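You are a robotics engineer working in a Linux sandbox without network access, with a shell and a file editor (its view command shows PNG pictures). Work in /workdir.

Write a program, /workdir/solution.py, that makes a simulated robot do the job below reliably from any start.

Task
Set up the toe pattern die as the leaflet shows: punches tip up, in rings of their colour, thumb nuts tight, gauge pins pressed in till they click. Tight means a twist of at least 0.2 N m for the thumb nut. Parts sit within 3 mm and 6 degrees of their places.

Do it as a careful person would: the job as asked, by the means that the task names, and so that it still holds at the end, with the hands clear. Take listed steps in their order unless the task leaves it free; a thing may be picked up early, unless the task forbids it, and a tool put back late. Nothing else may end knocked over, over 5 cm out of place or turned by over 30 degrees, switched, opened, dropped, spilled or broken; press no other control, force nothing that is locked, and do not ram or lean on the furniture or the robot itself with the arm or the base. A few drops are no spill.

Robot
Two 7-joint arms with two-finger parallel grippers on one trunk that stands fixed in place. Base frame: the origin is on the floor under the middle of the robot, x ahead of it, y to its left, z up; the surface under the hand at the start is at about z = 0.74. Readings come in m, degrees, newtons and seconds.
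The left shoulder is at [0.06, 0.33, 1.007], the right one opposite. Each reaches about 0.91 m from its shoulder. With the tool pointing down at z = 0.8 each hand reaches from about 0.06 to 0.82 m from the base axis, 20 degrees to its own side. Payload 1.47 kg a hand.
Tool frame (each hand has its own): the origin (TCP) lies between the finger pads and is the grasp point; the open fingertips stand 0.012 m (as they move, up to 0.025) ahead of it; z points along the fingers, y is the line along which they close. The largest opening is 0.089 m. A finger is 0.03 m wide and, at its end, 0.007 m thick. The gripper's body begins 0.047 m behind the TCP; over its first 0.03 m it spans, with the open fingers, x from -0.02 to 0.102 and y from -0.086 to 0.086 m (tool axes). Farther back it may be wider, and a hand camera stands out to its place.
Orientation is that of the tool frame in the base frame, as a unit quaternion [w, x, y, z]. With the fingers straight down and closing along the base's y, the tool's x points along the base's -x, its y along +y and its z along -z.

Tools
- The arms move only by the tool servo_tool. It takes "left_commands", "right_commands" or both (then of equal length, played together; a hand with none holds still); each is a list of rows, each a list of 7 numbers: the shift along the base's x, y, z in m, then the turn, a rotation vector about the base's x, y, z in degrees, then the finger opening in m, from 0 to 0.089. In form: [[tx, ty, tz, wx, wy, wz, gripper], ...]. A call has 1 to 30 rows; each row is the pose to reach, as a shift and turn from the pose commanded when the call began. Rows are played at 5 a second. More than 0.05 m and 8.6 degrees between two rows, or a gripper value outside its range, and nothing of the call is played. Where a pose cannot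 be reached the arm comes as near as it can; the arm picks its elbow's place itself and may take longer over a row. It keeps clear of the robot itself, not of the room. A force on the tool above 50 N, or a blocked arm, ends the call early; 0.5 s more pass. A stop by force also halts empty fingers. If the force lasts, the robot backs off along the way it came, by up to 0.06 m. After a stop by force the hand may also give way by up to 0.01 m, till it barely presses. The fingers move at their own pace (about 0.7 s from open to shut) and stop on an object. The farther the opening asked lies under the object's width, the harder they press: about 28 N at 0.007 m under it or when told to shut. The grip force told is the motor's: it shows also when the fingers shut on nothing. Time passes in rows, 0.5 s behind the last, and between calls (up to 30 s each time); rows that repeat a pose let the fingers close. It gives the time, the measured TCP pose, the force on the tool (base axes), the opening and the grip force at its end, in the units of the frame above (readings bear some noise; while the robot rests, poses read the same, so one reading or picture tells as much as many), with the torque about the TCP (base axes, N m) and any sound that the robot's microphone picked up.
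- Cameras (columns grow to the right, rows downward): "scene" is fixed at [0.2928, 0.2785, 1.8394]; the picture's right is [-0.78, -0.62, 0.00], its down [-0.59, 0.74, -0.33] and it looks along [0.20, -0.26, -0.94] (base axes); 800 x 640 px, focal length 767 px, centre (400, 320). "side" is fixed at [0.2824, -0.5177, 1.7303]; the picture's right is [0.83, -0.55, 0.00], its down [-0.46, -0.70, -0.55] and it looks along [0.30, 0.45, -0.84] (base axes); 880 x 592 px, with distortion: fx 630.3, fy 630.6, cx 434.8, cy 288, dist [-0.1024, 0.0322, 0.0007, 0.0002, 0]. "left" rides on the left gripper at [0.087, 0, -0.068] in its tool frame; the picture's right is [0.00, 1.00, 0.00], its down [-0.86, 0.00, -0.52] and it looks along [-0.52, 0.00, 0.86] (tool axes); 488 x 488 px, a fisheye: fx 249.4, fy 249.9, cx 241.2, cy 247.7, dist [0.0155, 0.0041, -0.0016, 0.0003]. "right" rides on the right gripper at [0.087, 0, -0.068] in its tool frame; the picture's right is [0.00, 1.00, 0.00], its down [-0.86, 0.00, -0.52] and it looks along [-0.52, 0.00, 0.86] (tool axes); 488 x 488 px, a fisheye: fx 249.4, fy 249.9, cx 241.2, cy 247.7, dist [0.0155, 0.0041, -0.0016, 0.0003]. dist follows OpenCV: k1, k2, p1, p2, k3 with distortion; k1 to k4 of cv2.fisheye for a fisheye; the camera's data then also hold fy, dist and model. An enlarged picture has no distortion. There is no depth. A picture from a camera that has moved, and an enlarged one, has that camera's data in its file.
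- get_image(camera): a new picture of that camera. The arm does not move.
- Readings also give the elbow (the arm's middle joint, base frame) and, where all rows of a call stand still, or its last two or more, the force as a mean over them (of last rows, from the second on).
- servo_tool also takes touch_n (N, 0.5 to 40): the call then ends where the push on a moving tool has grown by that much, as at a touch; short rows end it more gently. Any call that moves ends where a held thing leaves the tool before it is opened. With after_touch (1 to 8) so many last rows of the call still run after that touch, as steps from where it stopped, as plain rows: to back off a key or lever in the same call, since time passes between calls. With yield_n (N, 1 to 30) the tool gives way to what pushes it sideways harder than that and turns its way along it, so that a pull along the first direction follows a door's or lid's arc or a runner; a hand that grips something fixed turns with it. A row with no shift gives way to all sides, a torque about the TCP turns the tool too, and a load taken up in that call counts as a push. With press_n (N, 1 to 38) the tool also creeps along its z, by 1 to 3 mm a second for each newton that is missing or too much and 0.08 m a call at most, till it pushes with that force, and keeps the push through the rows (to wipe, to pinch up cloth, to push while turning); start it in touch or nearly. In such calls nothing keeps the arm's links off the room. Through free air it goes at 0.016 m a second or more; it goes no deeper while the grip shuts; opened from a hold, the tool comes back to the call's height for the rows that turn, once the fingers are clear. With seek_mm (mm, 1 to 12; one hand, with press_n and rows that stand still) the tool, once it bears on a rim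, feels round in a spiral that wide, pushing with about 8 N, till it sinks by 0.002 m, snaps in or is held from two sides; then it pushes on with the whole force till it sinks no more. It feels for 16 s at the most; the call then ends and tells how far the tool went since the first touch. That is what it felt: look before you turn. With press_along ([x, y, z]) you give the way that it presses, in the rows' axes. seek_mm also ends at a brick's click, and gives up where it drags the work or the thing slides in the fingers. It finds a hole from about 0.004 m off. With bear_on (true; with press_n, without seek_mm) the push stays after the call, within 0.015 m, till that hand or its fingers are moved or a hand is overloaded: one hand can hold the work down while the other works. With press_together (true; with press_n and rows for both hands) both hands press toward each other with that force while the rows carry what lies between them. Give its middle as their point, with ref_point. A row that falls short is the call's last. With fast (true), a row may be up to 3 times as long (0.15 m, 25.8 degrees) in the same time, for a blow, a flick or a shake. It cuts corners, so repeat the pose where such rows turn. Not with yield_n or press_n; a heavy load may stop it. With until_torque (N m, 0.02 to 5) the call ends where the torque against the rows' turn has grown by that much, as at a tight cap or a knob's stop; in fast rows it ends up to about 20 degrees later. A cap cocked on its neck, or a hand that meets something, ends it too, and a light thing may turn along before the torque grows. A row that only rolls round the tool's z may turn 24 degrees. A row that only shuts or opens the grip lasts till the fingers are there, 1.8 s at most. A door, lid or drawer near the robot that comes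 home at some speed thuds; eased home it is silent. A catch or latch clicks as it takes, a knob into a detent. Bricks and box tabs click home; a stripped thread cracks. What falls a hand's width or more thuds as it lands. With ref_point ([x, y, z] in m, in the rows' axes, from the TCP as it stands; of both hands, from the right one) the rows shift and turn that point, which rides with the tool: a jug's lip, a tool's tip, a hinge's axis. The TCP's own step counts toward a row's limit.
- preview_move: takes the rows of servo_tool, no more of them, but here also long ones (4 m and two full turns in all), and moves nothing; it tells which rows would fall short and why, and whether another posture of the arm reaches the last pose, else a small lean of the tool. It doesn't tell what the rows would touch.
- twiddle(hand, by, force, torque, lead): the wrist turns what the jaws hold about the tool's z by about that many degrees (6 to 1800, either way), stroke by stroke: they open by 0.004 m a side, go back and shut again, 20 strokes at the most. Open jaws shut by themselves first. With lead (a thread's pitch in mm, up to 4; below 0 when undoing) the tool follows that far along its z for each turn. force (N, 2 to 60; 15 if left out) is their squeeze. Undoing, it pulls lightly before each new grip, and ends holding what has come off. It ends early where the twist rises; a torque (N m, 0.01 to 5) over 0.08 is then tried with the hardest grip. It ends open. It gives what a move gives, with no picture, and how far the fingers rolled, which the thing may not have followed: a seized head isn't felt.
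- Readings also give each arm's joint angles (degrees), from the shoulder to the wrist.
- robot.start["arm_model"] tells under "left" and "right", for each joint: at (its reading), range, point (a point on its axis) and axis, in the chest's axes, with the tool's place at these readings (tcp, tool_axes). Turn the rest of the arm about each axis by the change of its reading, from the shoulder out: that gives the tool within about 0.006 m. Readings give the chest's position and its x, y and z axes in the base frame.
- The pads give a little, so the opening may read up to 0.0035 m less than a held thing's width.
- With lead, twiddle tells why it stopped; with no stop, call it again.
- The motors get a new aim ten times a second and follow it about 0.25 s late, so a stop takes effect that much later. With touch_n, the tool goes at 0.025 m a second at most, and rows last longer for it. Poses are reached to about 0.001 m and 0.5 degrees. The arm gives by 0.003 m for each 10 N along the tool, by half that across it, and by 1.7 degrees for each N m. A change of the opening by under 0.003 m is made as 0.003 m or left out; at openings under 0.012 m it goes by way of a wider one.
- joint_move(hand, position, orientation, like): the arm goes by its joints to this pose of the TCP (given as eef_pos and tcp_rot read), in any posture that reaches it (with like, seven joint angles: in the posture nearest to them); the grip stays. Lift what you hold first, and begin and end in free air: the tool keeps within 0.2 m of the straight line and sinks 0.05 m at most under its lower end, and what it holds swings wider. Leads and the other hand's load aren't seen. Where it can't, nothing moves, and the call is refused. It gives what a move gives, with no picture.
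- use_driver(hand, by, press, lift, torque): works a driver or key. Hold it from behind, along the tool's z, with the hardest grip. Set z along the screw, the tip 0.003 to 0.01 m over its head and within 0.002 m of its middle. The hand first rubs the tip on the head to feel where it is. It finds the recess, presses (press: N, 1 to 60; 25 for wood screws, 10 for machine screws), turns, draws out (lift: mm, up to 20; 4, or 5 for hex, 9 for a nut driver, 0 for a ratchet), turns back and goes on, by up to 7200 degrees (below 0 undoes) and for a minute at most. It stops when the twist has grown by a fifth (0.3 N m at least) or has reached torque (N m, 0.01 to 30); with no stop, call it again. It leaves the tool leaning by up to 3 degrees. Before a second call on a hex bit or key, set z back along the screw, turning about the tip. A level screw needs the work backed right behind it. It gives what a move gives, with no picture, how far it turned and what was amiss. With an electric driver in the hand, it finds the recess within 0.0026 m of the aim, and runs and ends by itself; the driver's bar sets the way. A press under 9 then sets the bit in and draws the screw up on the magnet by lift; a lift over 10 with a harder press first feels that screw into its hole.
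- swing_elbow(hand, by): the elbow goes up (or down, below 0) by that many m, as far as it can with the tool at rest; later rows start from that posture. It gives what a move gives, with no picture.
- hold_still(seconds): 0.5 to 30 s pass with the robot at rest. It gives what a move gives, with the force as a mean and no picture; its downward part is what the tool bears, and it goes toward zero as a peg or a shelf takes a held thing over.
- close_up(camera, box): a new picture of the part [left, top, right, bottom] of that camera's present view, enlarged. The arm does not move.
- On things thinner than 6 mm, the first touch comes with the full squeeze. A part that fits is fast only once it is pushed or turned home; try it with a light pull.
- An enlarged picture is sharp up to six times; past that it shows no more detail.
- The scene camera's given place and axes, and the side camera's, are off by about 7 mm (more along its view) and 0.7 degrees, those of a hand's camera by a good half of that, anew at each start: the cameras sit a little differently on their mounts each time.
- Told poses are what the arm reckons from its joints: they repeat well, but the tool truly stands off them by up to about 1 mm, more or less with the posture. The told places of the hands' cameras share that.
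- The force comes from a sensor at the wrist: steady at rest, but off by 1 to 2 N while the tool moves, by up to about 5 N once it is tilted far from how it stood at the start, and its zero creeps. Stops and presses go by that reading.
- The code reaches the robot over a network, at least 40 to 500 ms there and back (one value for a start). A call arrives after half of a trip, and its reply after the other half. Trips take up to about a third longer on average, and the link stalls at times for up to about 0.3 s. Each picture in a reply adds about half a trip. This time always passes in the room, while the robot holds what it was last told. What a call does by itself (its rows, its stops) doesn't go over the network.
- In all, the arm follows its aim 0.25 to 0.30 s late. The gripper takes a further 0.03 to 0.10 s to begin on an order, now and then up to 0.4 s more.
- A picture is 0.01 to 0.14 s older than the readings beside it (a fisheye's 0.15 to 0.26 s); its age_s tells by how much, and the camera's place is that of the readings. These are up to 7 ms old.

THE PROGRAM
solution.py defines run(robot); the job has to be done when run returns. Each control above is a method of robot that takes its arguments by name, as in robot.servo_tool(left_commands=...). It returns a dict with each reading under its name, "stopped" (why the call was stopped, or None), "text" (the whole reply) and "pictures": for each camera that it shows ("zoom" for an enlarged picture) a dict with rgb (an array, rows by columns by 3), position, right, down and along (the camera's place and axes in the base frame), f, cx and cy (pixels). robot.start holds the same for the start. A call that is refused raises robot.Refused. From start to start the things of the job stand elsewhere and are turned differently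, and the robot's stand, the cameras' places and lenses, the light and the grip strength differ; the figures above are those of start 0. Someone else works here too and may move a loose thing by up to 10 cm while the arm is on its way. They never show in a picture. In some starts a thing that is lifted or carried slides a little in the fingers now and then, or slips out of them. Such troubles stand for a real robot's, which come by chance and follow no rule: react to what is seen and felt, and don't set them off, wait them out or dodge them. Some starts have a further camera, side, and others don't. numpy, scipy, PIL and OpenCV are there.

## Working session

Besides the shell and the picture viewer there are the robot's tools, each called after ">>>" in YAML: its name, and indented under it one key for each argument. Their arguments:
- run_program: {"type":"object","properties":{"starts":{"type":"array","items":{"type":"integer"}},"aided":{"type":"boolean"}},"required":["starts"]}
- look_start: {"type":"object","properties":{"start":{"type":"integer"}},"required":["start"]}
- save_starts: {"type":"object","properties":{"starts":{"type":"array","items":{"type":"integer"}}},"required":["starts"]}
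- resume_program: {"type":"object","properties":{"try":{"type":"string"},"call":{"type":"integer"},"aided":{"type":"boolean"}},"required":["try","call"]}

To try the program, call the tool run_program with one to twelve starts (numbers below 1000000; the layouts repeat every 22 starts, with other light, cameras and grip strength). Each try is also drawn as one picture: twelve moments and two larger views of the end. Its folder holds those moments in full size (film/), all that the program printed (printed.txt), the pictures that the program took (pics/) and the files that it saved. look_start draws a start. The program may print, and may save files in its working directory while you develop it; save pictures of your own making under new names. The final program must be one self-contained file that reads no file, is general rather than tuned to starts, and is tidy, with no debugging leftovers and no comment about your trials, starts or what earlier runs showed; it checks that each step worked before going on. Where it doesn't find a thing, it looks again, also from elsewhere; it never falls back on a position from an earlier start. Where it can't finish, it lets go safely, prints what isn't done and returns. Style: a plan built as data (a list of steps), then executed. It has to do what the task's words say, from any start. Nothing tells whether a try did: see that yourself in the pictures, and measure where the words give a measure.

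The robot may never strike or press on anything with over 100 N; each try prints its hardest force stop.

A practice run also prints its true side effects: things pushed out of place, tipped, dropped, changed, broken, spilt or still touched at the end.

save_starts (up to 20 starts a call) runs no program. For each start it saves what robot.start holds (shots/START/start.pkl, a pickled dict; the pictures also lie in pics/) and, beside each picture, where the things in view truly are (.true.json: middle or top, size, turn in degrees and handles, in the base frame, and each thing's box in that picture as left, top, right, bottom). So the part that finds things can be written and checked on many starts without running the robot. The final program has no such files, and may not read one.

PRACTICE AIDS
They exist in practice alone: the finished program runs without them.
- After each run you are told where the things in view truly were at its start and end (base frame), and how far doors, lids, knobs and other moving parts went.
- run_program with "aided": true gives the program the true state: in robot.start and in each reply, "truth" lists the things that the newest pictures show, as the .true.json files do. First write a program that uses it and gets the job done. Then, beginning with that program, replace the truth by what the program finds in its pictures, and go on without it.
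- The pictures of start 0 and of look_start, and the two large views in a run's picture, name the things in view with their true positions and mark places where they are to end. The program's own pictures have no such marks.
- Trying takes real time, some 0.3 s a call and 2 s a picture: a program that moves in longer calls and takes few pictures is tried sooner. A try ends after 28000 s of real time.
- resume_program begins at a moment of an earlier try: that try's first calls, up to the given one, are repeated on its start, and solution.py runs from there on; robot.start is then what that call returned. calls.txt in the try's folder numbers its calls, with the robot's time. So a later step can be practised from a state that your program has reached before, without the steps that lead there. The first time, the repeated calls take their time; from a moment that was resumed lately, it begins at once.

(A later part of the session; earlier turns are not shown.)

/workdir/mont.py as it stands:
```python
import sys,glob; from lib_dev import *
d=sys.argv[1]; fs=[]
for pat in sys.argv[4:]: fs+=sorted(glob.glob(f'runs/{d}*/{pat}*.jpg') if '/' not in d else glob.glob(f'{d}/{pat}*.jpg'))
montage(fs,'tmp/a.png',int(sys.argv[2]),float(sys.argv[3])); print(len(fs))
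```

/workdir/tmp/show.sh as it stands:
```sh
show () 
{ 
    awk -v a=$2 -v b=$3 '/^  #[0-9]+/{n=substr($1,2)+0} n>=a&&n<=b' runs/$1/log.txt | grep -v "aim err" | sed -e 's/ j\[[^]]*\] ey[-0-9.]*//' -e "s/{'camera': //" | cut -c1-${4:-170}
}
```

>>> run_program:
  starts: [2033,2034,2035,2036,2037,2038]

```text
start 2033: the program ran to its end; ended at 591 s after 271 calls; force stops 0; side effects: none; picture: runs/033_start2033/film.png
truly, at the start (base frame, m): backing plate middle [0.568, 0.304, 0.762], turned -81.0 degrees; punch holder middle [0.657, 0.318, 0.769], turned -81.0 degrees; stripper plate middle [0.48, 0.29, 0.763], turned -81.0 degrees; large punch middle [0.643, -0.314, 0.765], turned -121.0 degrees; medium punch middle [0.65, -0.225, 0.765], turned -121.0 degrees; medium punch middle [0.623, -0.348, 0.765], turned -121.0 degrees; medium punch middle [0.698, -0.3, 0.765], turned -121.0 degrees; medium punch middle [0.568, -0.362, 0.765], turned -121.0 degrees; small punch middle [0.629, -0.259, 0.765], turned -121.0 degrees; small punch middle [0.609, -0.293, 0.765], turned -121.0 degrees; small punch middle [0.588, -0.328, 0.765], turned -121.0 degrees; small punch middle [0.684, -0.245, 0.765], turned -121.0 degrees; small punch middle [0.664, -0.28, 0.765], turned -121.0 degrees; small punch middle [0.602, -0.383, 0.765], turned -121.0 degrees; urethane spring middle [0.494, -0.067, 0.748], turned 129.0 degrees; urethane spring middle [0.502, -0.153, 0.748], turned -150.0 degrees
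truly, at the end (base frame, m): backing plate middle [0.617, -0.011, 0.762], turned -90.0 degrees; punch holder middle [0.617, -0.011, 0.773], turned -90.0 degrees; stripper plate middle [0.48, 0.29, 0.763], turned -81.0 degrees; large punch middle [0.643, -0.314, 0.765], turned -121.0 degrees; medium punch middle [0.65, -0.225, 0.765], turned -121.0 degrees; medium punch middle [0.623, -0.348, 0.765], turned -121.0 degrees; medium punch middle [0.698, -0.3, 0.765], turned -121.0 degrees; medium punch middle [0.568, -0.362, 0.765], turned -121.0 degrees; small punch middle [0.629, -0.259, 0.765], turned -121.0 degrees; small punch middle [0.609, -0.293, 0.765], turned -121.0 degrees; small punch middle [0.588, -0.328, 0.765], turned -121.0 degrees; small punch middle [0.684, -0.245, 0.765], turned -121.0 degrees; small punch middle [0.664, -0.28, 0.765], turned -121.0 degrees; small punch middle [0.602, -0.383, 0.765], turned -121.0 degrees; urethane spring middle [0.494, -0.067, 0.748], turned 129.0 degrees; urethane spring middle [0.502, -0.153, 0.748], turned -150.0 degrees
#62 Setback: FORCED drop of the backing plate at [595.0, 94.0, 831.0]
#75 found backing plate [541.0, 110.0, 754.0] tilt 27
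#80 Setback: the hands cannot get at the backing plate
#96 found backing plate [514.0, 71.0, 742.0] tilt 0
#101 Setback: the fingers met something beside the backing plate
#138 Setback: the hands cannot get at the backing plate
#153 found backing plate [508.0, 54.0, 742.0] tilt 0
#158 Setback: the fingers met something beside the backing plate
#192 Setback: the hands cannot get at the backing plate
#211 found backing plate [494.0, 48.0, 742.0] tilt 0
#239 Setback: FORCED drop of the punch holder at [658.0, 292.0, 773.0]
#253 found punch holder [658.0, 291.0, 769.0] tilt 0
#271 ENDED at step 2 t=590

start 2034: the program ran to its end; ended at 478 s after 232 calls; force stops 0; side effects: none; picture: runs/033_start2034/film.png
truly, at the start (base frame, m): backing plate middle [0.614, 0.298, 0.762], turned -72.0 degrees; punch holder middle [0.699, 0.325, 0.769], turned -72.0 degrees; stripper plate middle [0.528, 0.271, 0.763], turned -72.0 degrees; large punch middle [0.641, -0.273, 0.765], turned -76.0 degrees; medium punch middle [0.583, -0.205, 0.765], turned -76.0 degrees; medium punch middle [0.65, -0.312, 0.765], turned -76.0 degrees; medium punch middle [0.67, -0.225, 0.765], turned -76.0 degrees; medium punch middle [0.621, -0.36, 0.765], turned -76.0 degrees; small punch middle [0.592, -0.244, 0.765], turned -76.0 degrees; small punch middle [0.602, -0.283, 0.765], turned -76.0 degrees; small punch middle [0.611, -0.322, 0.765], turned -76.0 degrees; small punch middle [0.622, -0.195, 0.765], turned -76.0 degrees; small punch middle [0.631, -0.234, 0.765], turned -76.0 degrees; small punch middle [0.659, -0.351, 0.765], turned -76.0 degrees; urethane spring middle [0.764, 0.056, 0.748], turned 47.0 degrees; urethane spring middle [0.496, -0.189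, 0.748], turned 55.0 degrees
truly, at the end (base frame, m): backing plate middle [0.667, 0.04, 0.762], turned -90.0 degrees; punch holder middle [0.617, 0.058, 0.789], turned 28.0 degrees; stripper plate middle [0.528, 0.271, 0.763], turned -72.0 degrees; large punch middle [0.641, -0.273, 0.765], turned -76.0 degrees; medium punch middle [0.583, -0.205, 0.765], turned -76.0 degrees; medium punch middle [0.65, -0.312, 0.765], turned -76.0 degrees; medium punch middle [0.67, -0.225, 0.765], turned -76.0 degrees; medium punch middle [0.621, -0.36, 0.765], turned -76.0 degrees; small punch middle [0.592, -0.244, 0.765], turned -76.0 degrees; small punch middle [0.602, -0.283, 0.765], turned -76.0 degrees; small punch middle [0.611, -0.322, 0.765], turned -76.0 degrees; small punch middle [0.622, -0.195, 0.765], turned -76.0 degrees; small punch middle [0.631, -0.234, 0.765], turned -76.0 degrees; small punch middle [0.659, -0.351, 0.765], turned -76.0 degrees; urethane spring middle [0.764, 0.056, 0.748], turned 47.0 degrees; urethane spring middle [0.496, -0.189, 0.748], turned 55.0 degrees
#68 Setback: FORCED drop of the backing plate at [626.0, 264.0, 779.0]
#82 found backing plate [627.0, 265.0, 762.0] tilt 0
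#109 Setback: FORCED drop of the punch holder at [666.0, 72.0, 828.0]
#229 Giving up: the punch holder cannot be found
#232 ENDED at step 1 t=478

start 2035: the program ran to its end; ended at 296 s after 154 calls; force stops 0; side effects: none; picture: runs/033_start2035/film.png
truly, at the start (base frame, m): backing plate middle [0.648, 0.322, 0.762], turned -102.0 degrees; punch holder middle [0.736, 0.303, 0.769], turned -102.0 degrees; stripper plate middle [0.56, 0.341, 0.763], turned -102.0 degrees; large punch middle [0.687, -0.299, 0.765], turned -100.0 degrees; medium punch middle [0.662, -0.213, 0.765], turned -100.0 degrees; medium punch middle [0.68, -0.339, 0.765], turned -100.0 degrees; medium punch middle [0.733, -0.267, 0.765], turned -100.0 degrees; medium punch middle [0.633, -0.371, 0.765], turned -100.0 degrees; small punch middle [0.655, -0.253, 0.765], turned -100.0 degrees; small punch middle [0.648, -0.292, 0.765], turned -100.0 degrees; small punch middle [0.64, -0.331, 0.765], turned -100.0 degrees; small punch middle [0.701, -0.22, 0.765], turned -100.0 degrees; small punch middle [0.694, -0.26, 0.765], turned -100.0 degrees; small punch middle [0.672, -0.378, 0.765], turned -100.0 degrees; urethane spring middle [0.599, 0.062, 0.748], turned 146.0 degrees; urethane spring middle [0.502, -0.207, 0.748], turned 93.0 degrees
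truly, at the end (base frame, m): backing plate middle [0.717, 0.04, 0.762], turned 90.0 degrees; punch holder middle [0.717, 0.039, 0.773], turned 90.0 degrees; stripper plate middle [0.56, 0.341, 0.763], turned -102.0 degrees; large punch middle [0.687, -0.299, 0.765], turned -100.0 degrees; medium punch middle [0.662, -0.213, 0.765], turned -100.0 degrees; medium punch middle [0.68, -0.339, 0.765], turned -100.0 degrees; medium punch middle [0.733, -0.267, 0.765], turned -100.0 degrees; medium punch middle [0.633, -0.371, 0.765], turned -100.0 degrees; small punch middle [0.655, -0.253, 0.765], turned -100.0 degrees; small punch middle [0.648, -0.292, 0.765], turned -100.0 degrees; small punch middle [0.64, -0.331, 0.765], turned -100.0 degrees; small punch middle [0.701, -0.22, 0.765], turned -100.0 degrees; small punch middle [0.694, -0.26, 0.765], turned -100.0 degrees; small punch middle [0.672, -0.378, 0.765], turned -100.0 degrees; urethane spring middle [0.599, 0.062, 0.748], turned 146.0 degrees; urethane spring middle [0.502, -0.207, 0.748], turned 93.0 degrees
#66 Setback: FORCED drop of the backing plate at [675.0, 245.0, 796.0]
#80 found backing plate [672.0, 246.0, 772.0] tilt 21
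#123 Setback: FORCED drop of the punch holder at [732.0, 222.0, 831.0]
#136 found punch holder [734.0, 224.0, 770.0] tilt 2
#154 ENDED at step 2 t=296

start 2036: the program ran to its end; ended at 882 s after 549 calls; force stops 0; side effects: none; picture: runs/033_start2036/film.png
truly, at the start (base frame, m): backing plate middle [0.571, 0.179, 0.762], turned -67.0 degrees; punch holder middle [0.653, 0.215, 0.769], turned -67.0 degrees; stripper plate middle [0.488, 0.143, 0.763], turned -67.0 degrees; large punch middle [0.539, -0.375, 0.765], turned -124.0 degrees; medium punch middle [0.55, -0.286, 0.765], turned -124.0 degrees; medium punch middle [0.517, -0.408, 0.765], turned -124.0 degrees; medium punch middle [0.595, -0.363, 0.765], turned -124.0 degrees; medium punch middle [0.462, -0.419, 0.765], turned -124.0 degrees; small punch middle [0.528, -0.319, 0.765], turned -124.0 degrees; small punch middle [0.506, -0.352, 0.765], turned -124.0 degrees; small punch middle [0.484, -0.386, 0.765], turned -124.0 degrees; small punch middle [0.583, -0.308, 0.765], turned -124.0 degrees; small punch middle [0.561, -0.341, 0.765], turned -124.0 degrees; small punch middle [0.495, -0.441, 0.765], turned -124.0 degrees; urethane spring middle [0.7, -0.312, 0.748], turned 25.0 degrees; urethane spring middle [0.81, -0.401, 0.748], turned -14.0 degrees
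truly, at the end (base frame, m): backing plate middle [0.609, 0.1, 0.742], turned -158.0 degrees; punch holder middle [0.647, 0.237, 0.769], turned -68.0 degrees; stripper plate middle [0.478, 0.173, 0.763], turned -67.0 degrees; large punch middle [0.539, -0.375, 0.765], turned -124.0 degrees; medium punch middle [0.55, -0.286, 0.765], turned -124.0 degrees; medium punch middle [0.517, -0.408, 0.765], turned -124.0 degrees; medium punch middle [0.595, -0.363, 0.765], turned -124.0 degrees; medium punch middle [0.462, -0.419, 0.765], turned -124.0 degrees; small punch middle [0.528, -0.319, 0.765], turned -124.0 degrees; small punch middle [0.506, -0.352, 0.765], turned -124.0 degrees; small punch middle [0.484, -0.386, 0.765], turned -124.0 degrees; small punch middle [0.583, -0.308, 0.765], turned -124.0 degrees; small punch middle [0.561, -0.341, 0.765], turned -124.0 degrees; small punch middle [0.495, -0.441, 0.765], turned -124.0 degrees; urethane spring middle [0.7, -0.312, 0.748], turned 25.0 degrees; urethane spring middle [0.81, -0.401, 0.748], turned -14.0 degrees
#61 Setback: FORCED drop of the backing plate at [630.0, 30.0, 833.0]
#74 found backing plate [625.0, 26.0, 762.0] tilt 0
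#97 Setback: the backing plate slipped out of the fingers
#115 found backing plate [615.0, 80.0, 761.0] tilt 4
#115 Setback: the hands cannot get at the backing plate
#142 found backing plate [614.0, 79.0, 768.0] tilt 16
#149 Setback: the backing plate is not where it should be
#212 Setback: the fingers missed the backing plate
#267 Setback: the hands cannot get at the backing plate
#296 Setback: the hands cannot get at the backing plate
#324 Setback: the hands cannot get at the backing plate
#352 Setback: the hands cannot get at the backing plate
#378 Setback: the hands cannot get at the backing plate
#407 Setback: the hands cannot get at the backing plate
#435 Setback: the hands cannot get at the backing plate
#463 Setback: the hands cannot get at the backing plate
#489 Setback: the hands cannot get at the backing plate
#518 Setback: the hands cannot get at the backing plate
#546 Setback: the hands cannot get at the backing plate
#546 Giving up: new attempts do not help
#549 ENDED at step 0 t=882

start 2037: the program ran to its end; ended at 265 s after 135 calls; force stops 0; side effects: none; picture: runs/033_start2037/film.png
truly, at the start (base frame, m): backing plate middle [0.688, 0.43, 0.762], turned -94.0 degrees; punch holder middle [0.778, 0.424, 0.769], turned -94.0 degrees; stripper plate middle [0.598, 0.437, 0.763], turned -94.0 degrees; large punch middle [0.488, -0.185, 0.765], turned -91.0 degrees; medium punch middle [0.449, -0.104, 0.765], turned -91.0 degrees; medium punch middle [0.487, -0.225, 0.765], turned -91.0 degrees; medium punch middle [0.528, -0.145, 0.765], turned -91.0 degrees; medium punch middle [0.447, -0.264, 0.765], turned -91.0 degrees; small punch middle [0.448, -0.144, 0.765], turned -91.0 degrees; small punch middle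 [0.448, -0.184, 0.765], turned -91.0 degrees; small punch middle [0.447, -0.224, 0.765], turned -91.0 degrees; small punch middle [0.489, -0.105, 0.765], turned -91.0 degrees; small punch middle [0.488, -0.145, 0.765], turned -91.0 degrees; small punch middle [0.487, -0.265, 0.765], turned -91.0 degrees; urethane spring middle [0.534, 0.079, 0.748], turned 7.0 degrees; urethane spring middle [0.751, -0.236, 0.748], turned -13.0 degrees
truly, at the end (base frame, m): backing plate middle [0.617, 0.09, 0.762], turned -90.0 degrees; punch holder middle [0.617, 0.091, 0.773], turned -90.0 degrees; stripper plate middle [0.598, 0.437, 0.763], turned -94.0 degrees; large punch middle [0.488, -0.185, 0.765], turned -91.0 degrees; medium punch middle [0.449, -0.104, 0.765], turned -91.0 degrees; medium punch middle [0.487, -0.225, 0.765], turned -91.0 degrees; medium punch middle [0.528, -0.145, 0.765], turned -91.0 degrees; medium punch middle [0.447, -0.264, 0.765], turned -91.0 degrees; small punch middle [0.448, -0.144, 0.765], turned -91.0 degrees; small punch middle [0.448, -0.184, 0.765], turned -91.0 degrees; small punch middle [0.447, -0.224, 0.765], turned -91.0 degrees; small punch middle [0.489, -0.105, 0.765], turned -91.0 degrees; small punch middle [0.488, -0.145, 0.765], turned -91.0 degrees; small punch middle [0.487, -0.265, 0.765], turned -91.0 degrees; urethane spring middle [0.534, 0.079, 0.748], turned 7.0 degrees; urethane spring middle [0.751, -0.236, 0.748], turned -13.0 degrees
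#60 Setback: FORCED drop of the backing plate at [691.0, 429.0, 774.0]
#74 found backing plate [691.0, 429.0, 762.0] tilt 0
#103 Setback: FORCED drop of the punch holder at [670.0, 200.0, 793.0]
#117 found punch holder [669.0, 204.0, 771.0] tilt 6
#135 ENDED at step 2 t=264

start 2038: the program ran to its end; ended at 592 s after 255 calls; force stops 0; side effects: none; picture: runs/033_start2038/film.png
truly, at the start (base frame, m): backing plate middle [0.527, 0.37, 0.762], turned -121.0 degrees; punch holder middle [0.604, 0.324, 0.769], turned -121.0 degrees; stripper plate middle [0.449, 0.416, 0.763], turned -121.0 degrees; large punch middle [0.492, -0.271, 0.765], turned -90.0 degrees; medium punch middle [0.452, -0.192, 0.765], turned -90.0 degrees; medium punch middle [0.493, -0.311, 0.765], turned -90.0 degrees; medium punch middle [0.532, -0.231, 0.765], turned -90.0 degrees; medium punch middle [0.453, -0.352, 0.765], turned -90.0 degrees; small punch middle [0.452, -0.232, 0.765], turned -90.0 degrees; small punch middle [0.452, -0.272, 0.765], turned -90.0 degrees; small punch middle [0.453, -0.312, 0.765], turned -90.0 degrees; small punch middle [0.492, -0.191, 0.765], turned -90.0 degrees; small punch middle [0.492, -0.231, 0.765], turned -90.0 degrees; small punch middle [0.493, -0.351, 0.765], turned -90.0 degrees; urethane spring middle [0.484, 0.047, 0.748], turned -148.0 degrees; urethane spring middle [0.406, -0.092, 0.748], turned -158.0 degrees
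truly, at the end (base frame, m): backing plate middle [0.617, 0.04, 0.762], turned -90.0 degrees; punch holder middle [0.656, 0.082, 0.791], turned -119.0 degrees; stripper plate middle [0.449, 0.416, 0.763], turned -121.0 degrees; large punch middle [0.492, -0.271, 0.765], turned -90.0 degrees; medium punch middle [0.452, -0.192, 0.765], turned -90.0 degrees; medium punch middle [0.493, -0.311, 0.765], turned -90.0 degrees; medium punch middle [0.532, -0.231, 0.765], turned -90.0 degrees; medium punch middle [0.453, -0.352, 0.765], turned -90.0 degrees; small punch middle [0.452, -0.232, 0.765], turned -90.0 degrees; small punch middle [0.452, -0.272, 0.765], turned -90.0 degrees; small punch middle [0.453, -0.312, 0.765], turned -90.0 degrees; small punch middle [0.492, -0.191, 0.765], turned -90.0 degrees; small punch middle [0.492, -0.231, 0.765], turned -90.0 degrees; small punch middle [0.493, -0.351, 0.765], turned -90.0 degrees; urethane spring middle [0.484, 0.047, 0.748], turned -148.0 degrees; urethane spring middle [0.406, -0.092, 0.748], turned -158.0 degrees
#63 Setback: FORCED drop of the backing plate at [625.0, 42.0, 777.0]
#77 found backing plate [626.0, 41.0, 762.0] tilt 0
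#105 Setback: FORCED drop of the punch holder at [617.0, 102.0, 831.0]
#252 Giving up: the punch holder cannot be found
#255 ENDED at step 1 t=592
```

```bash
cd /workdir && . tmp/show.sh; show 033_start2034 109 135 190 | grep -v "close_up\|servo" | head -30; echo; show 033_start2038 105 135 190 | grep -v "close_up\|servo" | head -30; cat tmp/mont.py; ls runs/033_start2034/s0*.jpg runs/033_start2038/s0*.jpg | head -30 | xargs -n1 basename | tr '\n' ' '
```

```text
>> Setback: FORCED drop of the punch holder at [666.0, 72.0, 828.0]
  -- sighting punch holder 0.04 at [667.4, 40.4, 773.0] tilt 0 yaw -0
  -- sighting punch holder -0.00 at [590.8, 51.7, 767.1] tilt 9 yaw 96
  -- sighting punch holder -0.01 at [642.8, 79.7, 773.0] tilt 0 yaw 99
  #119 get_image 'left'}
  #120 get_image 'right'}
    f0120_088_leaflet sup 0.97/79 at [829.26, 73.67, 741.7] yaw -2.93 d [9.23, 33.68, 1.7, -0.82, -0.5, -2.77]
    f0120_089_leaflet sup 0.60/45 at [865.97, 100.86, 740.11] yaw -2.93 d [45.87, 60.98, 0.11, -0.19, -1.01, -2.78]
    f0120_090_block sup 0.97/144 at [641.55, -273.28, 739.77] yaw 13.11 d [1.69, 0.29, -0.23, -0.0, -0.05, -1.89]
    f0120_091_block sup 0.62/144 at [636.36, -250.44, 739.41] yaw 13.09 d [2.54, -7.35, -0.59, -0.04, -0.08, -1.91]
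    f0120_092_block sup 0.58/144 at [646.65, -295.04, 739.58] yaw 13.06 d [1.01, 9.01, -0.42, 0.03, -0.04, -1.94]
    f0120_093_stripper_plate sup 0.79/336 at [528.95, 272.74, 759.65] yaw 17.56 d [-0.73, 1.05, -0.35, 0.02, 0.02, -2.44]
    f0120_094_stripper_plate sup 0.40/336 at [522.88, 291.91, 760.12] yaw 17.49 d [-0.74, -10.47, 0.12, -0.02, 0.01, -2.51]
    f0120_095_stripper_plate sup 0.40/336 at [541.44, 233.46, 760.25] yaw 17.67 d [-1.57, -8.52, 0.25, -0.0, 0.02, -2.33]
    f0120_096_stripper_plate sup 0.32/336 at [528.79, 271.31, 741.52] yaw 17.30 d [-0.69, 1.65, 1.52, -0.03, 0.02, -2.7]
    f0120_097_stripper_plate sup 0.27/336 at [524.76, 289.48, 740.01] yaw 17.78 d [0.87, -11.51, 0.01, -0.07, -0.01, -2.22]
    f0120_098_stripper_plate sup 0.28/336 at [542.1, 231.35, 739.73] yaw 18.75 d [1.72, -9.41, -0.27, -0.01, 0.02, 3.75]
    f0120_099_punch_holder sup 0.19/521 at [459.44, -537.2, 759.82] yaw -90.44 d [1.2, 5.44, -0.18, 0.03, 0.02, -0.44]
    f0120_100_punch_holder sup 0.20/521 at [498.38, -537.42, 760.05] yaw -90.43 d [1.42, 0.38, 0.05, -0.02, 0.0, -0.43]
    f0120_101_punch_holder sup 0.17/527 at [658.34, -538.38, 759.88] yaw -90.49 d [0.38, -5.66, -0.12, -0.01, 0.01, -0.49]
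    f0120_102_punch_holder sup 0.20/521 at [453.38, -551.1, 740.0] yaw -90.41 d [1.1, 7.38, -0.0, -0.02, -0.01, -0.41]
    f0120_103_punch_holder sup 0.19/521 at [490.74, -551.27, 739.78] yaw -90.26 d [1.27, -9.26, -0.22, 0.02, -0.01, -0.26]
    f0120_104_punch_holder sup 0.19/521 at [529.4, -551.74, 739.91] yaw -90.17 d [1.74, -10.6, -0.09, -0.02, 0.0, -0.17]
    f0121_105_spring sup 0.31/118 at [757.79, -158.64, 739.92] yaw -0.00 d [-6.21, -6.64, -0.08, 0.11, 0.07, 0.0]
    f0121_106_thumb_nut sup 0.91/127 at [765.05, -155.61, 740.26] yaw 0.00 d [1.05, -3.61, 0.26, 0.22, -0.18, -0.0]
    f0122_107_spring sup 0.25/102 at [757.17, -55.76, 739.95] yaw -0.00 d [-4.83, -5.76, -0.05, 0.08, 0.08, 0.0]
    f0122_108_thumb_nut sup 0.81/129 at [763.84, -53.87, 740.74] yaw 0.00 d [1.84, -3.87, 0.74, 0.3, -0.29, -0.0]
    f0123_109_spring sup 0.92/118 at [764.85, 57.97, 739.86] yaw 0.00 d [0.85, -2.03, -0.14, 0.02, -0.08, 0.0]
    f0123_110_thumb_nut sup 0.31/128 at [765.19, 63.15, 740.0] yaw 0.00 d [1.19, 3.15, -0.0, -0.03, 0.07, 0.0]
    f0124_111_spring sup 0.97/118 at [497.36, -188.15, 740.06] yaw 0.00 d [-0.64, -6.15, 0.06, 0.2, -0.02, -0.0]

>> Setback: FORCED drop of the punch holder at [617.0, 102.0, 831.0]
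  -- sighting punch holder 0.19 at [689.6, 34.9, 771.7] tilt 38 yaw 176
  -- sighting punch holder 0.17 at [692.3, 35.0, 768.5] tilt 38 yaw -2
  -- sighting punch holder 0.12 at [696.4, 32.4, 763.4] tilt 37 yaw 165
  -- sighting punch holder 0.03 at [692.4, 36.9, 769.5] tilt 43 yaw 179
  -- sighting punch holder 0.07 at [699.0, 35.1, 761.8] tilt 45 yaw 169
  #124 t268 joint l 0 {'hand': 'left', 'position': [0.6888642253039627, 0.03596790462775947, 0.915], 'orientation': [-0.00016644021401468237, -0.6422865095587019, 0.7664645463511325, -0.0003
  #125 t269 joint l 0 {'hand': 'left', 'position': [0.6888642253039627, 0.03596790462775947, 0.915], 'orientation': [-0.00016644021401468237, -0.6422865095587019, 0.7664645463511325, -0.0003
  #127 get_image 'left'}
  #128 get_image 'right'}
    f0128_088_leaflet sup 0.78/95 at [719.5, 47.43, 739.58] yaw -0.92 d [-50.16, 8.29, -0.42, 0.17, 0.67, -0.89]
    f0128_089_leaflet sup 0.53/70 at [749.94, 74.3, 740.14] yaw -3.69 d [-19.74, 35.17, 0.14, -0.68, -1.75, -3.65]
    f0128_090_block sup 0.94/144 at [492.36, -272.0, 740.21] yaw -0.03 d [0.36, -0.0, 0.21, -0.1, 0.03, -0.03]
    f0128_091_block sup 0.62/144 at [492.33, -255.82, 739.73] yaw -0.07 d [0.33, -13.82, -0.27, -0.11, 0.05, -0.07]
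    f0128_092_block sup 0.65/144 at [492.36, -286.19, 740.04] yaw -0.05 d [-1.64, 15.81, 0.04, -0.1, 0.02, -0.05]
    f0128_093_stripper_plate sup 0.93/333 at [450.26, 416.16, 759.38] yaw -30.53 d [-1.59, -0.73, -0.62, 0.01, -0.05, -0.53]
    f0128_094_stripper_plate sup 0.36/333 at [440.13, 398.47, 760.29] yaw -30.60 d [-0.66, 9.4, 0.29, -0.01, -0.05, -0.6]
    f0128_095_stripper_plate sup 0.31/333 at [469.68, 449.05, 759.62] yaw -30.41 d [-1.07, 5.21, -0.38, -0.04, -0.04, -0.41]
    f0128_096_stripper_plate sup 0.48/334 at [446.69, 420.95, 741.69] yaw -30.65 d [0.12, 1.17, 1.69, 0.06, 0.13, -0.65]
    f0128_097_stripper_plate sup 0.21/334 at [455.04, 436.0, 740.51] yaw -30.51 d [-1.02, -12.14, 0.51, -0.09, 0.06, -0.51]
    f0128_098_stripper_plate sup 0.34/334 at [425.4, 386.68, 740.4] yaw -31.61 d [-1.32, -6.9, 0.4, -0.06, 0.08, -1.61]
    f0128_099_punch_holder sup 0.15/520 at [436.48, -538.3, 759.96] yaw -90.08 d [0.3, -5.52, -0.04, 0.01, 0.01, -0.08]
    f0128_100_punch_holder sup 0.14/521 at [464.59, -539.67, 760.05] yaw -90.10 d [1.67, -9.41, 0.05, -0.01, 0.01, -0.1]
    f0128_101_punch_holder sup 0.13/521 at [497.49, -538.34, 760.0] yaw -90.13 d [0.34, -6.51, 0.0, -0.0, 0.01, -0.13]
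    f0128_102_punch_holder sup 0.16/520 at [415.08, -553.59, 740.12] yaw -89.79 d [1.59, -10.92, 0.12, -0.01, 0.01, 0.21]
    f0128_103_punch_holder sup 0.16/521 at [478.96, -552.24, 739.98] yaw -89.99 d [0.24, -5.04, -0.02, 0.01, 0.01, 0.01]
    f0128_104_punch_holder sup 0.14/521 at [514.97, -552.3, 740.06] yaw -90.24 d [0.3, 0.97, 0.06, -0.01, 0.01, -0.24]
    f0129_105_spring sup 0.26/118 at [514.49, -97.79, 740.08] yaw 0.00 d [0.49, -9.79, 0.08, -0.01, 0.05, -0.0]
    f0129_106_thumb_nut sup 0.82/118 at [513.13, -89.49, 740.15] yaw 0.00 d [-0.87, -1.49, 0.15, 0.12, -0.02, -0.0]
    f0130_107_spring sup 1.00/118 at [407.59, -92.24, 739.83] yaw -0.00 d [-2.41, -4.24, -0.17, -0.0, -0.01, 0.0]
import sys,glob,cv2,numpy as np
run=sys.argv[1]; ims=[]; S=int(sys.argv[2])
for a in sys.argv[3:]:
    r=run
    if ':' in a: r,a=a.split(':')
    fs=sorted(glob.glob(f'runs/{r}/s{int(a[1:]):04d}.jpg') if a[0]=='s' else glob.glob(f'runs/{r}/f{int(a):04d}_*.jpg'))
    for f in fs[:1]:
        im=cv2.imread(f); parts=[im[:,:488],im[:,488:]] if a[0]=='s' else [im]
        for p in parts:
            p=cv2.resize(p,(S,S),interpolation=cv2.INTER_AREA); cv2.putText(p,a,(2,14),0,0.5,(0,255,255),1); ims.append(p)
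n=max(1,1500//S); n=min(n,len(ims)); ims+=[ims[0]*0]*(-len(ims)%n)
cv2.imwrite('tmp/a.png',np.vstack([np.hstack(ims[i:i+n]) for i in range(0,len(ims),n)]))
s0077.jpg s0082.jpg s0117.jpg s0156.jpg s0161.jpg s0166.jpg s0176.jpg s0184.jpg s0189.jpg s0194.jpg s0203.jpg s0208.jpg s0217.jpg s0223.jpg s0229.jpg s0072.jpg s0077.jpg s0113.jpg s0118.jpg s0123.jpg s0168.jpg s0173.jpg s0178.jpg s0183.jpg s0188.jpg s0193.jpg s0202.jpg s0208.jpg s0213.jpg s0218.jpg 
```

```bash
cd /workdir && . tmp/show.sh; show 033_start2036 74 150 200 | cut -c1-200
```

```text
  #74 close_up 'left', 'box': [103, 40, 412, 334]}
  -- sighting backing plate 0.72 at [624.7, 25.9, 762.0] tilt 0 yaw 19
>> found backing plate [625.0, 26.0, 762.0] tilt 0
==== state f74 at call 74, real 155 s, cpu 26 s
  -- choose backing plate at [624.7, 25.9, 760.0] left att [-71.0, -0.0, 0.0] gap 56/72 cost 35.8 STOPOVER ([571.0, 179.0, 760.0], 0) cpu 0.2
  #75 t156 servo l 14  p[616.3, 48.6, 828.4] g71.6 F[-0.4, -0.1, 0.3] 
  #76 close_up 'left', 'box': [133, 30, 346, 358]}
    f0076_083_backing_plate sup 0.90/160 at [624.55, 26.12, 759.69] yaw 19.60 d [-0.07, 0.21, -0.31, -0.25, -0.02, 0.11]
  #77 t158 servo l 2  p[616.1, 50.1, 804.6] g71.6 F[-0.5, -0.1, 0.1] 
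  #78 t161 servo l 14 {'touch_n': 5} p[617.1, 49.6, 777.7] g72.0 F[-0.6, 0.0, 3.5] 
  #79 t163 servo l 3  p[620.3, 50.8, 781.4] g56.0 F[2.5, 1.6, 8.3] 
  #80 t165 servo l 3  p[615.7, 50.0, 796.3] g56.0 F[-0.6, -0.3, -3.4] 
  #81 t171 servo l 29  p[561.7, 202.1, 803.3] g56.0 F[-0.1, 0.1, -3.2] 
  #82 close_up 'left', 'box': [109, 30, 373, 400]}
    f0082_084_backing_plate sup 0.92/121 at [571.62, 179.78, 781.04] yaw 23.33 d [-0.02, 0.06, -0.43, -0.07, -0.02, 0.11]
  -- let_down target [571.31, 179.5, 760.0] drop 0.0 att [-66.4, 0.3, 0.7] hold [24.35, 0.05, 22.35, 127.35, -126.82, 1.08]
  #83 t174 servo l 5 {'touch_n': 6} p[561.4, 202.2, 785.9] g56.0 F[-0.1, -0.2, -3.0] 
  #84 t175 servo l 3  p[561.3, 202.2, 784.9] g56.0 F[0.1, -0.4, -3.0] 
  #85 t176 servo l 3 {'touch_n': 5} p[561.7, 201.8, 781.5] g56.0 F[0.2, -0.5, -0.9] 
  #86 t178 servo l 3  p[561.9, 201.7, 780.5] g63.6 F[-0.3, -0.2, 0.3] 
  #87 t180 servo l 4  p[561.4, 202.2, 825.5] g63.6 F[-0.1, -0.2, 0.1] 
  -- choose backing plate at [571.3, 179.5, 760.0] left att [113.0, 11.0, -0.0] gap 56/72 cost 17.3  cpu 0.2
  #88 t181 servo l 1  p[561.1, 201.5, 869.0] g63.6 F[-0.2, -0.1, 0.1] 
  #89 t186 servo l 20  p[570.0, 182.1, 870.0] g71.6 F[0.1, 0.0, -0.1] 
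  #90 t188 servo l 8  p[571.7, 178.0, 823.4] g71.6 F[0.3, 0.1, 0.1] 
  #91 close_up 'left', 'box': [147, 62, 334, 403]}
    f0091_085_backing_plate sup 0.92/160 at [572.68, 179.08, 759.83] yaw 23.36 d [1.09, -0.92, -0.17, -0.12, -0.02, 0.04]
  #92 t190 servo l 2  p[573.1, 177.7, 800.4] g71.6 F[0.2, -0.5, 0.6] 
  #93 t192 servo l 6 {'touch_n': 5} p[573.2, 177.4, 778.3] g71.6 F[0.1, -0.3, 0.2] 
  #94 t194 servo l 3  p[573.1, 177.2, 778.5] g56.0 F[-0.5, -0.2, 0.4] 
  #95 t195 servo l 3  p[573.4, 177.4, 800.2] g56.0 F[0.2, -0.2, -3.2] 
  #96 t200 servo l 20  p[623.7, 51.2, 849.0] g56.0 F[-0.2, 1.0, -3.2] 
  #97 t202 servo l 16  p[636.3, 17.1, 852.6] g0.0 F[-0.5, -0.3, 0.0] ['stopped in row 4 (left hand): the held thing left the tool; the commanded pose is now the measured one']
>> Setback: the backing plate slipped out of the fingers
  #98 t203 servo l 3  p[636.2, 17.0, 852.6] g4.0 F[-0.6, -0.1, -0.3] 
  #99 t206 servo l 7  p[636.0, 17.0, 897.3] g4.0 F[-0.6, -0.1, -0.1] 
  #100 t207 servo r 3  p[460.0, -380.7, 1039.9] g88.8 F[-0.5, 0.4, 0.0] 
  #101 t210 servo l 11  p[638.1, 16.1, 900.2] g88.8 F[-0.3, -0.3, -0.1] 
  #102 close_up 'left', 'box': [73, 30, 443, 354]}
  #103 t216 servo l 20  p[638.1, 16.3, 900.0] g88.8 F[-0.3, -0.3, -0.2] 
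  #104 t218 servo l 6  p[638.2, 16.3, 899.7] g88.8 F[-0.4, -0.1, 0.1] 
  #105 close_up 'left', 'box': [73, 30, 444, 353]}
  -- sighting backing plate 0.31 at [618.6, 75.9, 763.8] tilt 23 yaw 106
  -- sighting backing plate 0.31 at [618.7, 74.5, 768.3] tilt 21 yaw 105
  -- sighting backing plate 0.30 at [618.6, 74.6, 768.4] tilt 26 yaw 104
  #106 t224 servo l 10  p[618.3, 76.0, 900.0] g88.8 F[-0.1, -0.1, 0.2] 
  #107 close_up 'left', 'box': [79, 67, 370, 324]}
  #108 t229 servo l 20  p[619.0, 76.4, 900.1] g88.8 F[-0.2, -0.1, 0.1] 
  #109 t231 servo l 6  p[618.9, 75.9, 900.2] g88.8 F[-0.2, -0.3, 0.1] 
  #110 close_up 'left', 'box': [78, 66, 370, 324]}
  -- sighting backing plate 0.17 at [618.7, 77.6, 762.1] tilt 13 yaw 104
  #111 t233 servo l 4  p[615.5, 84.5, 899.7] g88.8 F[-0.2, -0.3, 0.0] 
  #112 close_up 'left', 'box': [79, 69, 371, 324]}
  #113 t239 servo l 20  p[616.0, 84.3, 899.7] g88.8 F[-0.1, -0.2, 0.2] 
  #114 t241 servo l 6  p[615.9, 83.8, 900.1] g88.8 F[-0.2, 0.0, -0.1] 
  #115 close_up 'left', 'box': [81, 69, 371, 324]}
  -- sighting backing plate 0.37 at [615.2, 79.7, 761.3] tilt 4 yaw 115
>> found backing plate [615.0, 80.0, 761.0] tilt 4
==== state f115 at call 115, real 230 s, cpu 32 s
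>> Setback: the hands cannot get at the backing plate
  #116 t243 servo l 3  p[615.9, 83.7, 900.2] g88.8 F[-0.3, 0.0, -0.1] 
  #117 t245 servo r 3  p[460.0, -380.7, 1039.9] g88.8 F[-0.7, 0.4, 0.1] 
  #118 t247 servo l 7  p[615.4, 79.9, 900.0] g88.8 F[-0.4, -0.3, 0.0] 
  #119 close_up 'left', 'box': [82, 30, 442, 350]}
  #120 t252 servo l 20  p[615.5, 80.0, 900.6] g88.8 F[-0.2, -0.6, 0.1] 
  #121 t255 servo l 6  p[615.3, 79.5, 899.8] g88.8 F[-0.4, 0.0, 0.3] 
  #122 close_up 'left', 'box': [82, 30, 442, 349]}
  -- sighting backing plate 0.22 at [607.3, 77.2, 768.4] tilt 14 yaw 119
  -- sighting backing plate 0.21 at [625.6, 78.2, 771.4] tilt 14 yaw 105
  -- sighting backing plate 0.20 at [609.4, 77.9, 766.6] tilt 10 yaw 117
  #123 t261 servo l 10  p[607.4, 77.0, 900.2] g88.8 F[-0.2, 0.0, -0.1] 
  #124 close_up 'left', 'box': [68, 30, 390, 338]}
  #125 t267 servo l 20  p[607.3, 77.5, 900.0] g88.8 F[-0.1, -0.1, 0.1] 
  #126 t269 servo l 6  p[607.7, 77.6, 900.0] g88.8 F[-0.2, 0.0, 0.3] 
  #127 close_up 'left', 'box': [67, 30, 389, 338]}
  -- sighting backing plate 0.13 at [604.7, 75.1, 767.7] tilt 16 yaw 116
  #128 t272 servo l 4  p[625.4, 78.4, 900.2] g88.8 F[-0.1, 0.3, 0.0] 
  #129 close_up 'left', 'box': [68, 30, 389, 338]}
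  #130 t277 servo l 20  p[625.7, 78.3, 899.9] g88.8 F[-0.5, 0.2, 0.2] 
  #131 t279 servo l 6  p[625.7, 78.3, 899.9] g88.8 F[-0.4, -0.1, 0.2] 
  #132 close_up 'left', 'box': [68, 30, 389, 339]}
  -- sighting backing plate 0.14 at [621.5, 75.5, 765.7] tilt 17 yaw 106
  #133 t282 servo l 4  p[611.1, 75.6, 899.9] g88.8 F[-0.3, 0.0, 0.1] 
  #134 close_up 'left', 'box': [68, 30, 390, 339]}
  #135 t288 servo l 20  p[611.8, 75.6, 899.8] g88.8 F[-0.2, -0.7, -0.1] 
  #136 t290 servo l 6  p[611.5, 75.6, 899.8] g88.8 F[-0.4, -0.3, 0.2] 
  #137 close_up 'left', 'box': [68, 30, 390, 339]}
  -- sighting backing plate 0.21 at [613.5, 79.3, 768.0] tilt 16 yaw 116
  #138 t292 servo l 5  p[579.7, 112.1, 899.7] g88.8 F[-0.1, -0.1, -0.2] 
  #139 close_up 'left', 'box': [68, 30, 387, 339]}
  #140 t298 servo l 20  p[579.8, 111.7, 900.1] g88.8 F[0.0, -0.4, -0.1] 
  #141 t300 servo l 6  p[579.0, 111.2, 900.1] g88.8 F[-0.3, -0.3, 0.2] 
  #142 close_up 'left', 'box': [69, 30, 388, 338]}
  -- sighting backing plate -0.00 at [579.2, 111.7, 775.7] tilt 3 yaw 111
>> found backing plate [614.0, 79.0, 768.0] tilt 16
==== state f142 at call 142, real 283 s, cpu 41 s
  -- choose backing plate at [613.6, 79.8, 766.1] left att [29.0, -3.0, 13.0] gap 56/72 cost 48.9 STOPOVER ([571.0, 179.0, 760.0], 0) cpu 0.3
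  #143 t304 servo l 10  p[658.3, 96.6, 841.7] g72.0 F[-0.1, -0.4, 0.3] 
  #144 close_up 'left', 'box': [150, 124, 372, 367]}
    f0144_086_backing_plate sup 0.42/150 at [608.1, 78.29, 766.15] yaw 114.54 d [1.24, 5.54, 0.67, -0.39, 0.29, -1.86]
  #145 t307 servo l 1  p[658.5, 96.3, 876.1] g72.0 F[0.2, -0.3, 0.6] 
  #146 t309 servo l 8  p[637.0, 121.5, 875.8] g72.0 F[-0.1, -0.2, 0.2] 
  #147 close_up 'left', 'box': [157, 124, 416, 332]}
    f0147_087_backing_plate sup 0.31/146 at [615.79, 85.48, 765.9] yaw 116.07 d [3.78, -4.39, -1.76, -0.13, -0.03, -0.36]
  #148 t314 servo l 14  p[659.2, 63.1, 876.0] g72.0 F[-0.3, -0.2, 0.0] 
  #149 close_up 'left', 'box': [111, 116, 361, 355]}
    f0149_088_backing_plate sup 0.38/129 at [619.02, 77.62, 765.67] yaw 112.08 d [-4.52, -3.75, -0.02, -1.31, 0.74, -4.14]
>> Setback: the backing plate is not where it should be
  #150 t317 servo l 3  p[659.2, 63.2, 876.1] g76.8 F[-0.1, -0.2, -0.1] 
```

```bash
cd /workdir && python3 tmp/mont.py 033_start2034 375 s117 033_start2038:s113 033_start2036:s115 033_start2036:s142 033_start2036:s105 033_start2033:s75
```

```text
(no output)
```

View /workdir/tmp/a.png

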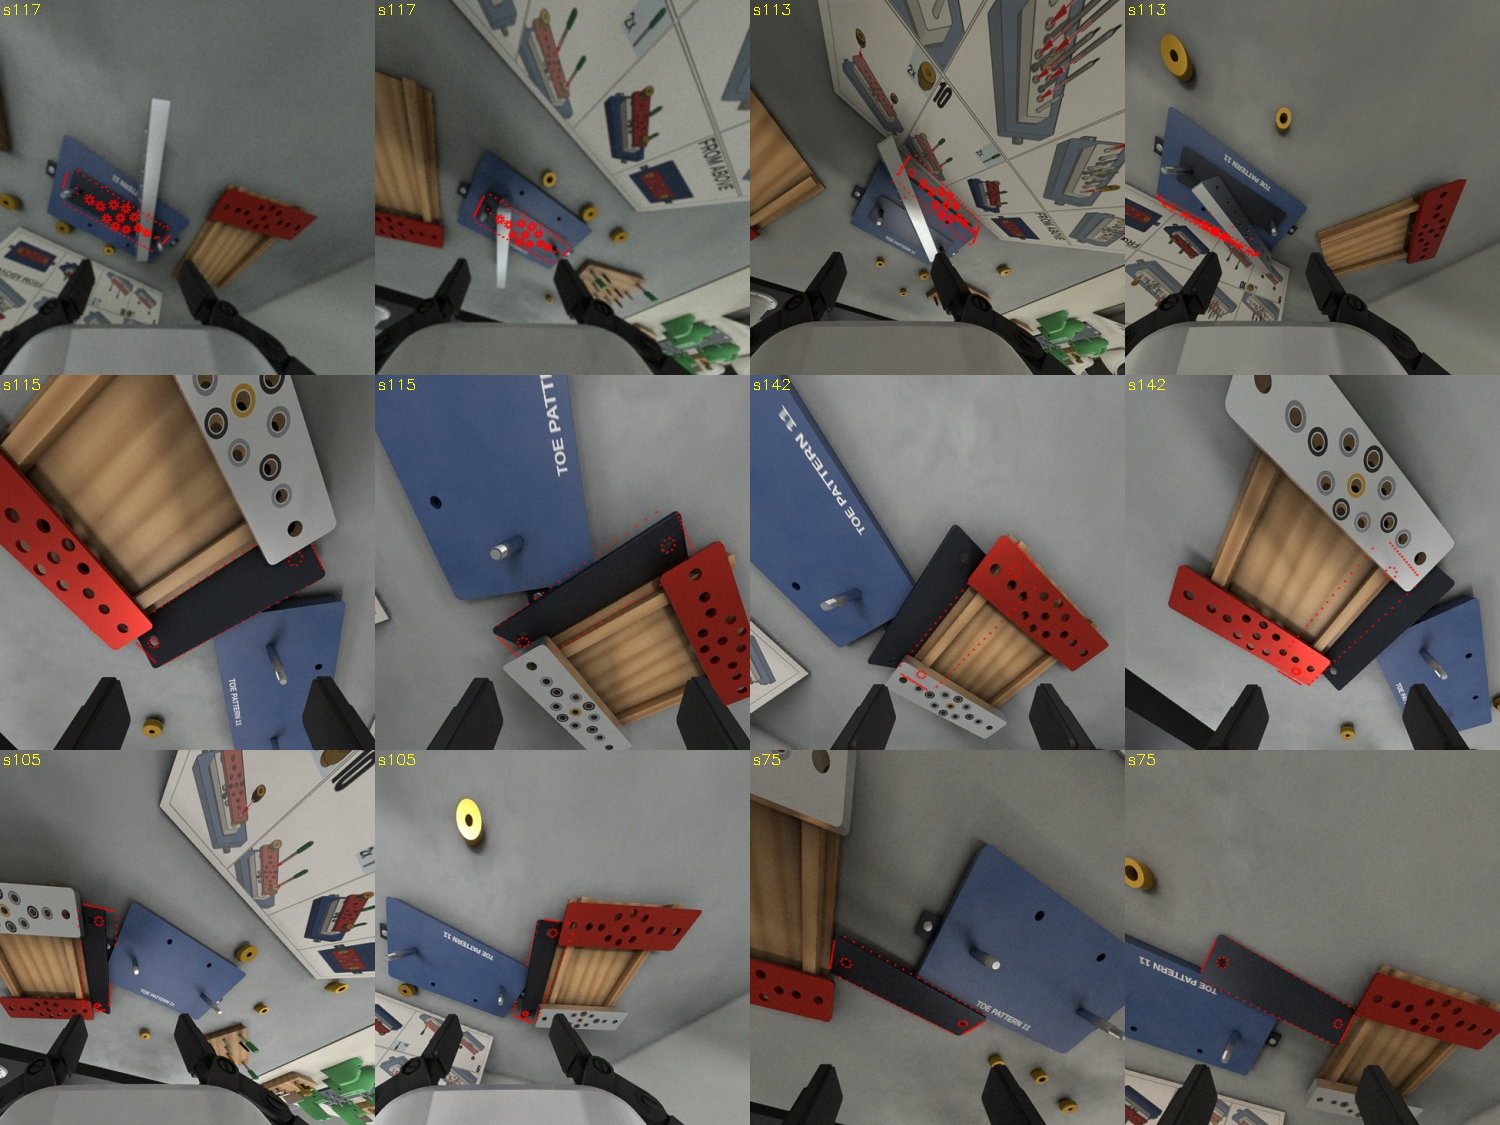

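```bash
cd /workdir && for f in runs/*/printed.txt; do n=$(grep -c "slipped" $f); if [ $n -gt 0 ]; then echo "$(dirname $f | xargs basename): $(grep slipped $f | sed -e 's/Setback: the //' -e 's/ slipped out of the fingers//' | tr '\n' ';')"; fi; done; ls -d runs/* | wc -l; du -sh runs; df -h . | tail -1
```

```text
018_start16: #171 small punch;
020_start25: #139 the medium punch [557.0, -202.0, 895.0];#188 the small punch [558.0, -123.0, 816.0];#340 the thumb nut [672.0, -192.0, 881.0];
020_start27: #93 the medium punch [587.0, -221.0, 815.0];
020_start28: #45 the backing plate [564.0, 224.0, 807.0];
020_start35: #114 the medium punch [482.0, -222.0, 815.0];#324 the small punch [537.0, 281.0, 987.0];
024_start1005: #202 the small punch [580.0, -284.0, 896.0];#250 the small punch [620.0, -258.0, 896.0];#264 the spring [759.0, -123.0, 800.0];
026_start2003: #813 small punch;
026_start2004: #238 small punch;
026_start2011: #41 backing plate;
027_start2015: #301 setback the small punch;
027_start2019: #144 setback the small punch;
029_start2020: #220 large punch;#479 medium punch;
030_start2024: #607 gauge pin;
033_start2036: #97 backing plate;
102
8.3G	runs
/dev/vda        252G   10G   72G  13% /
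```

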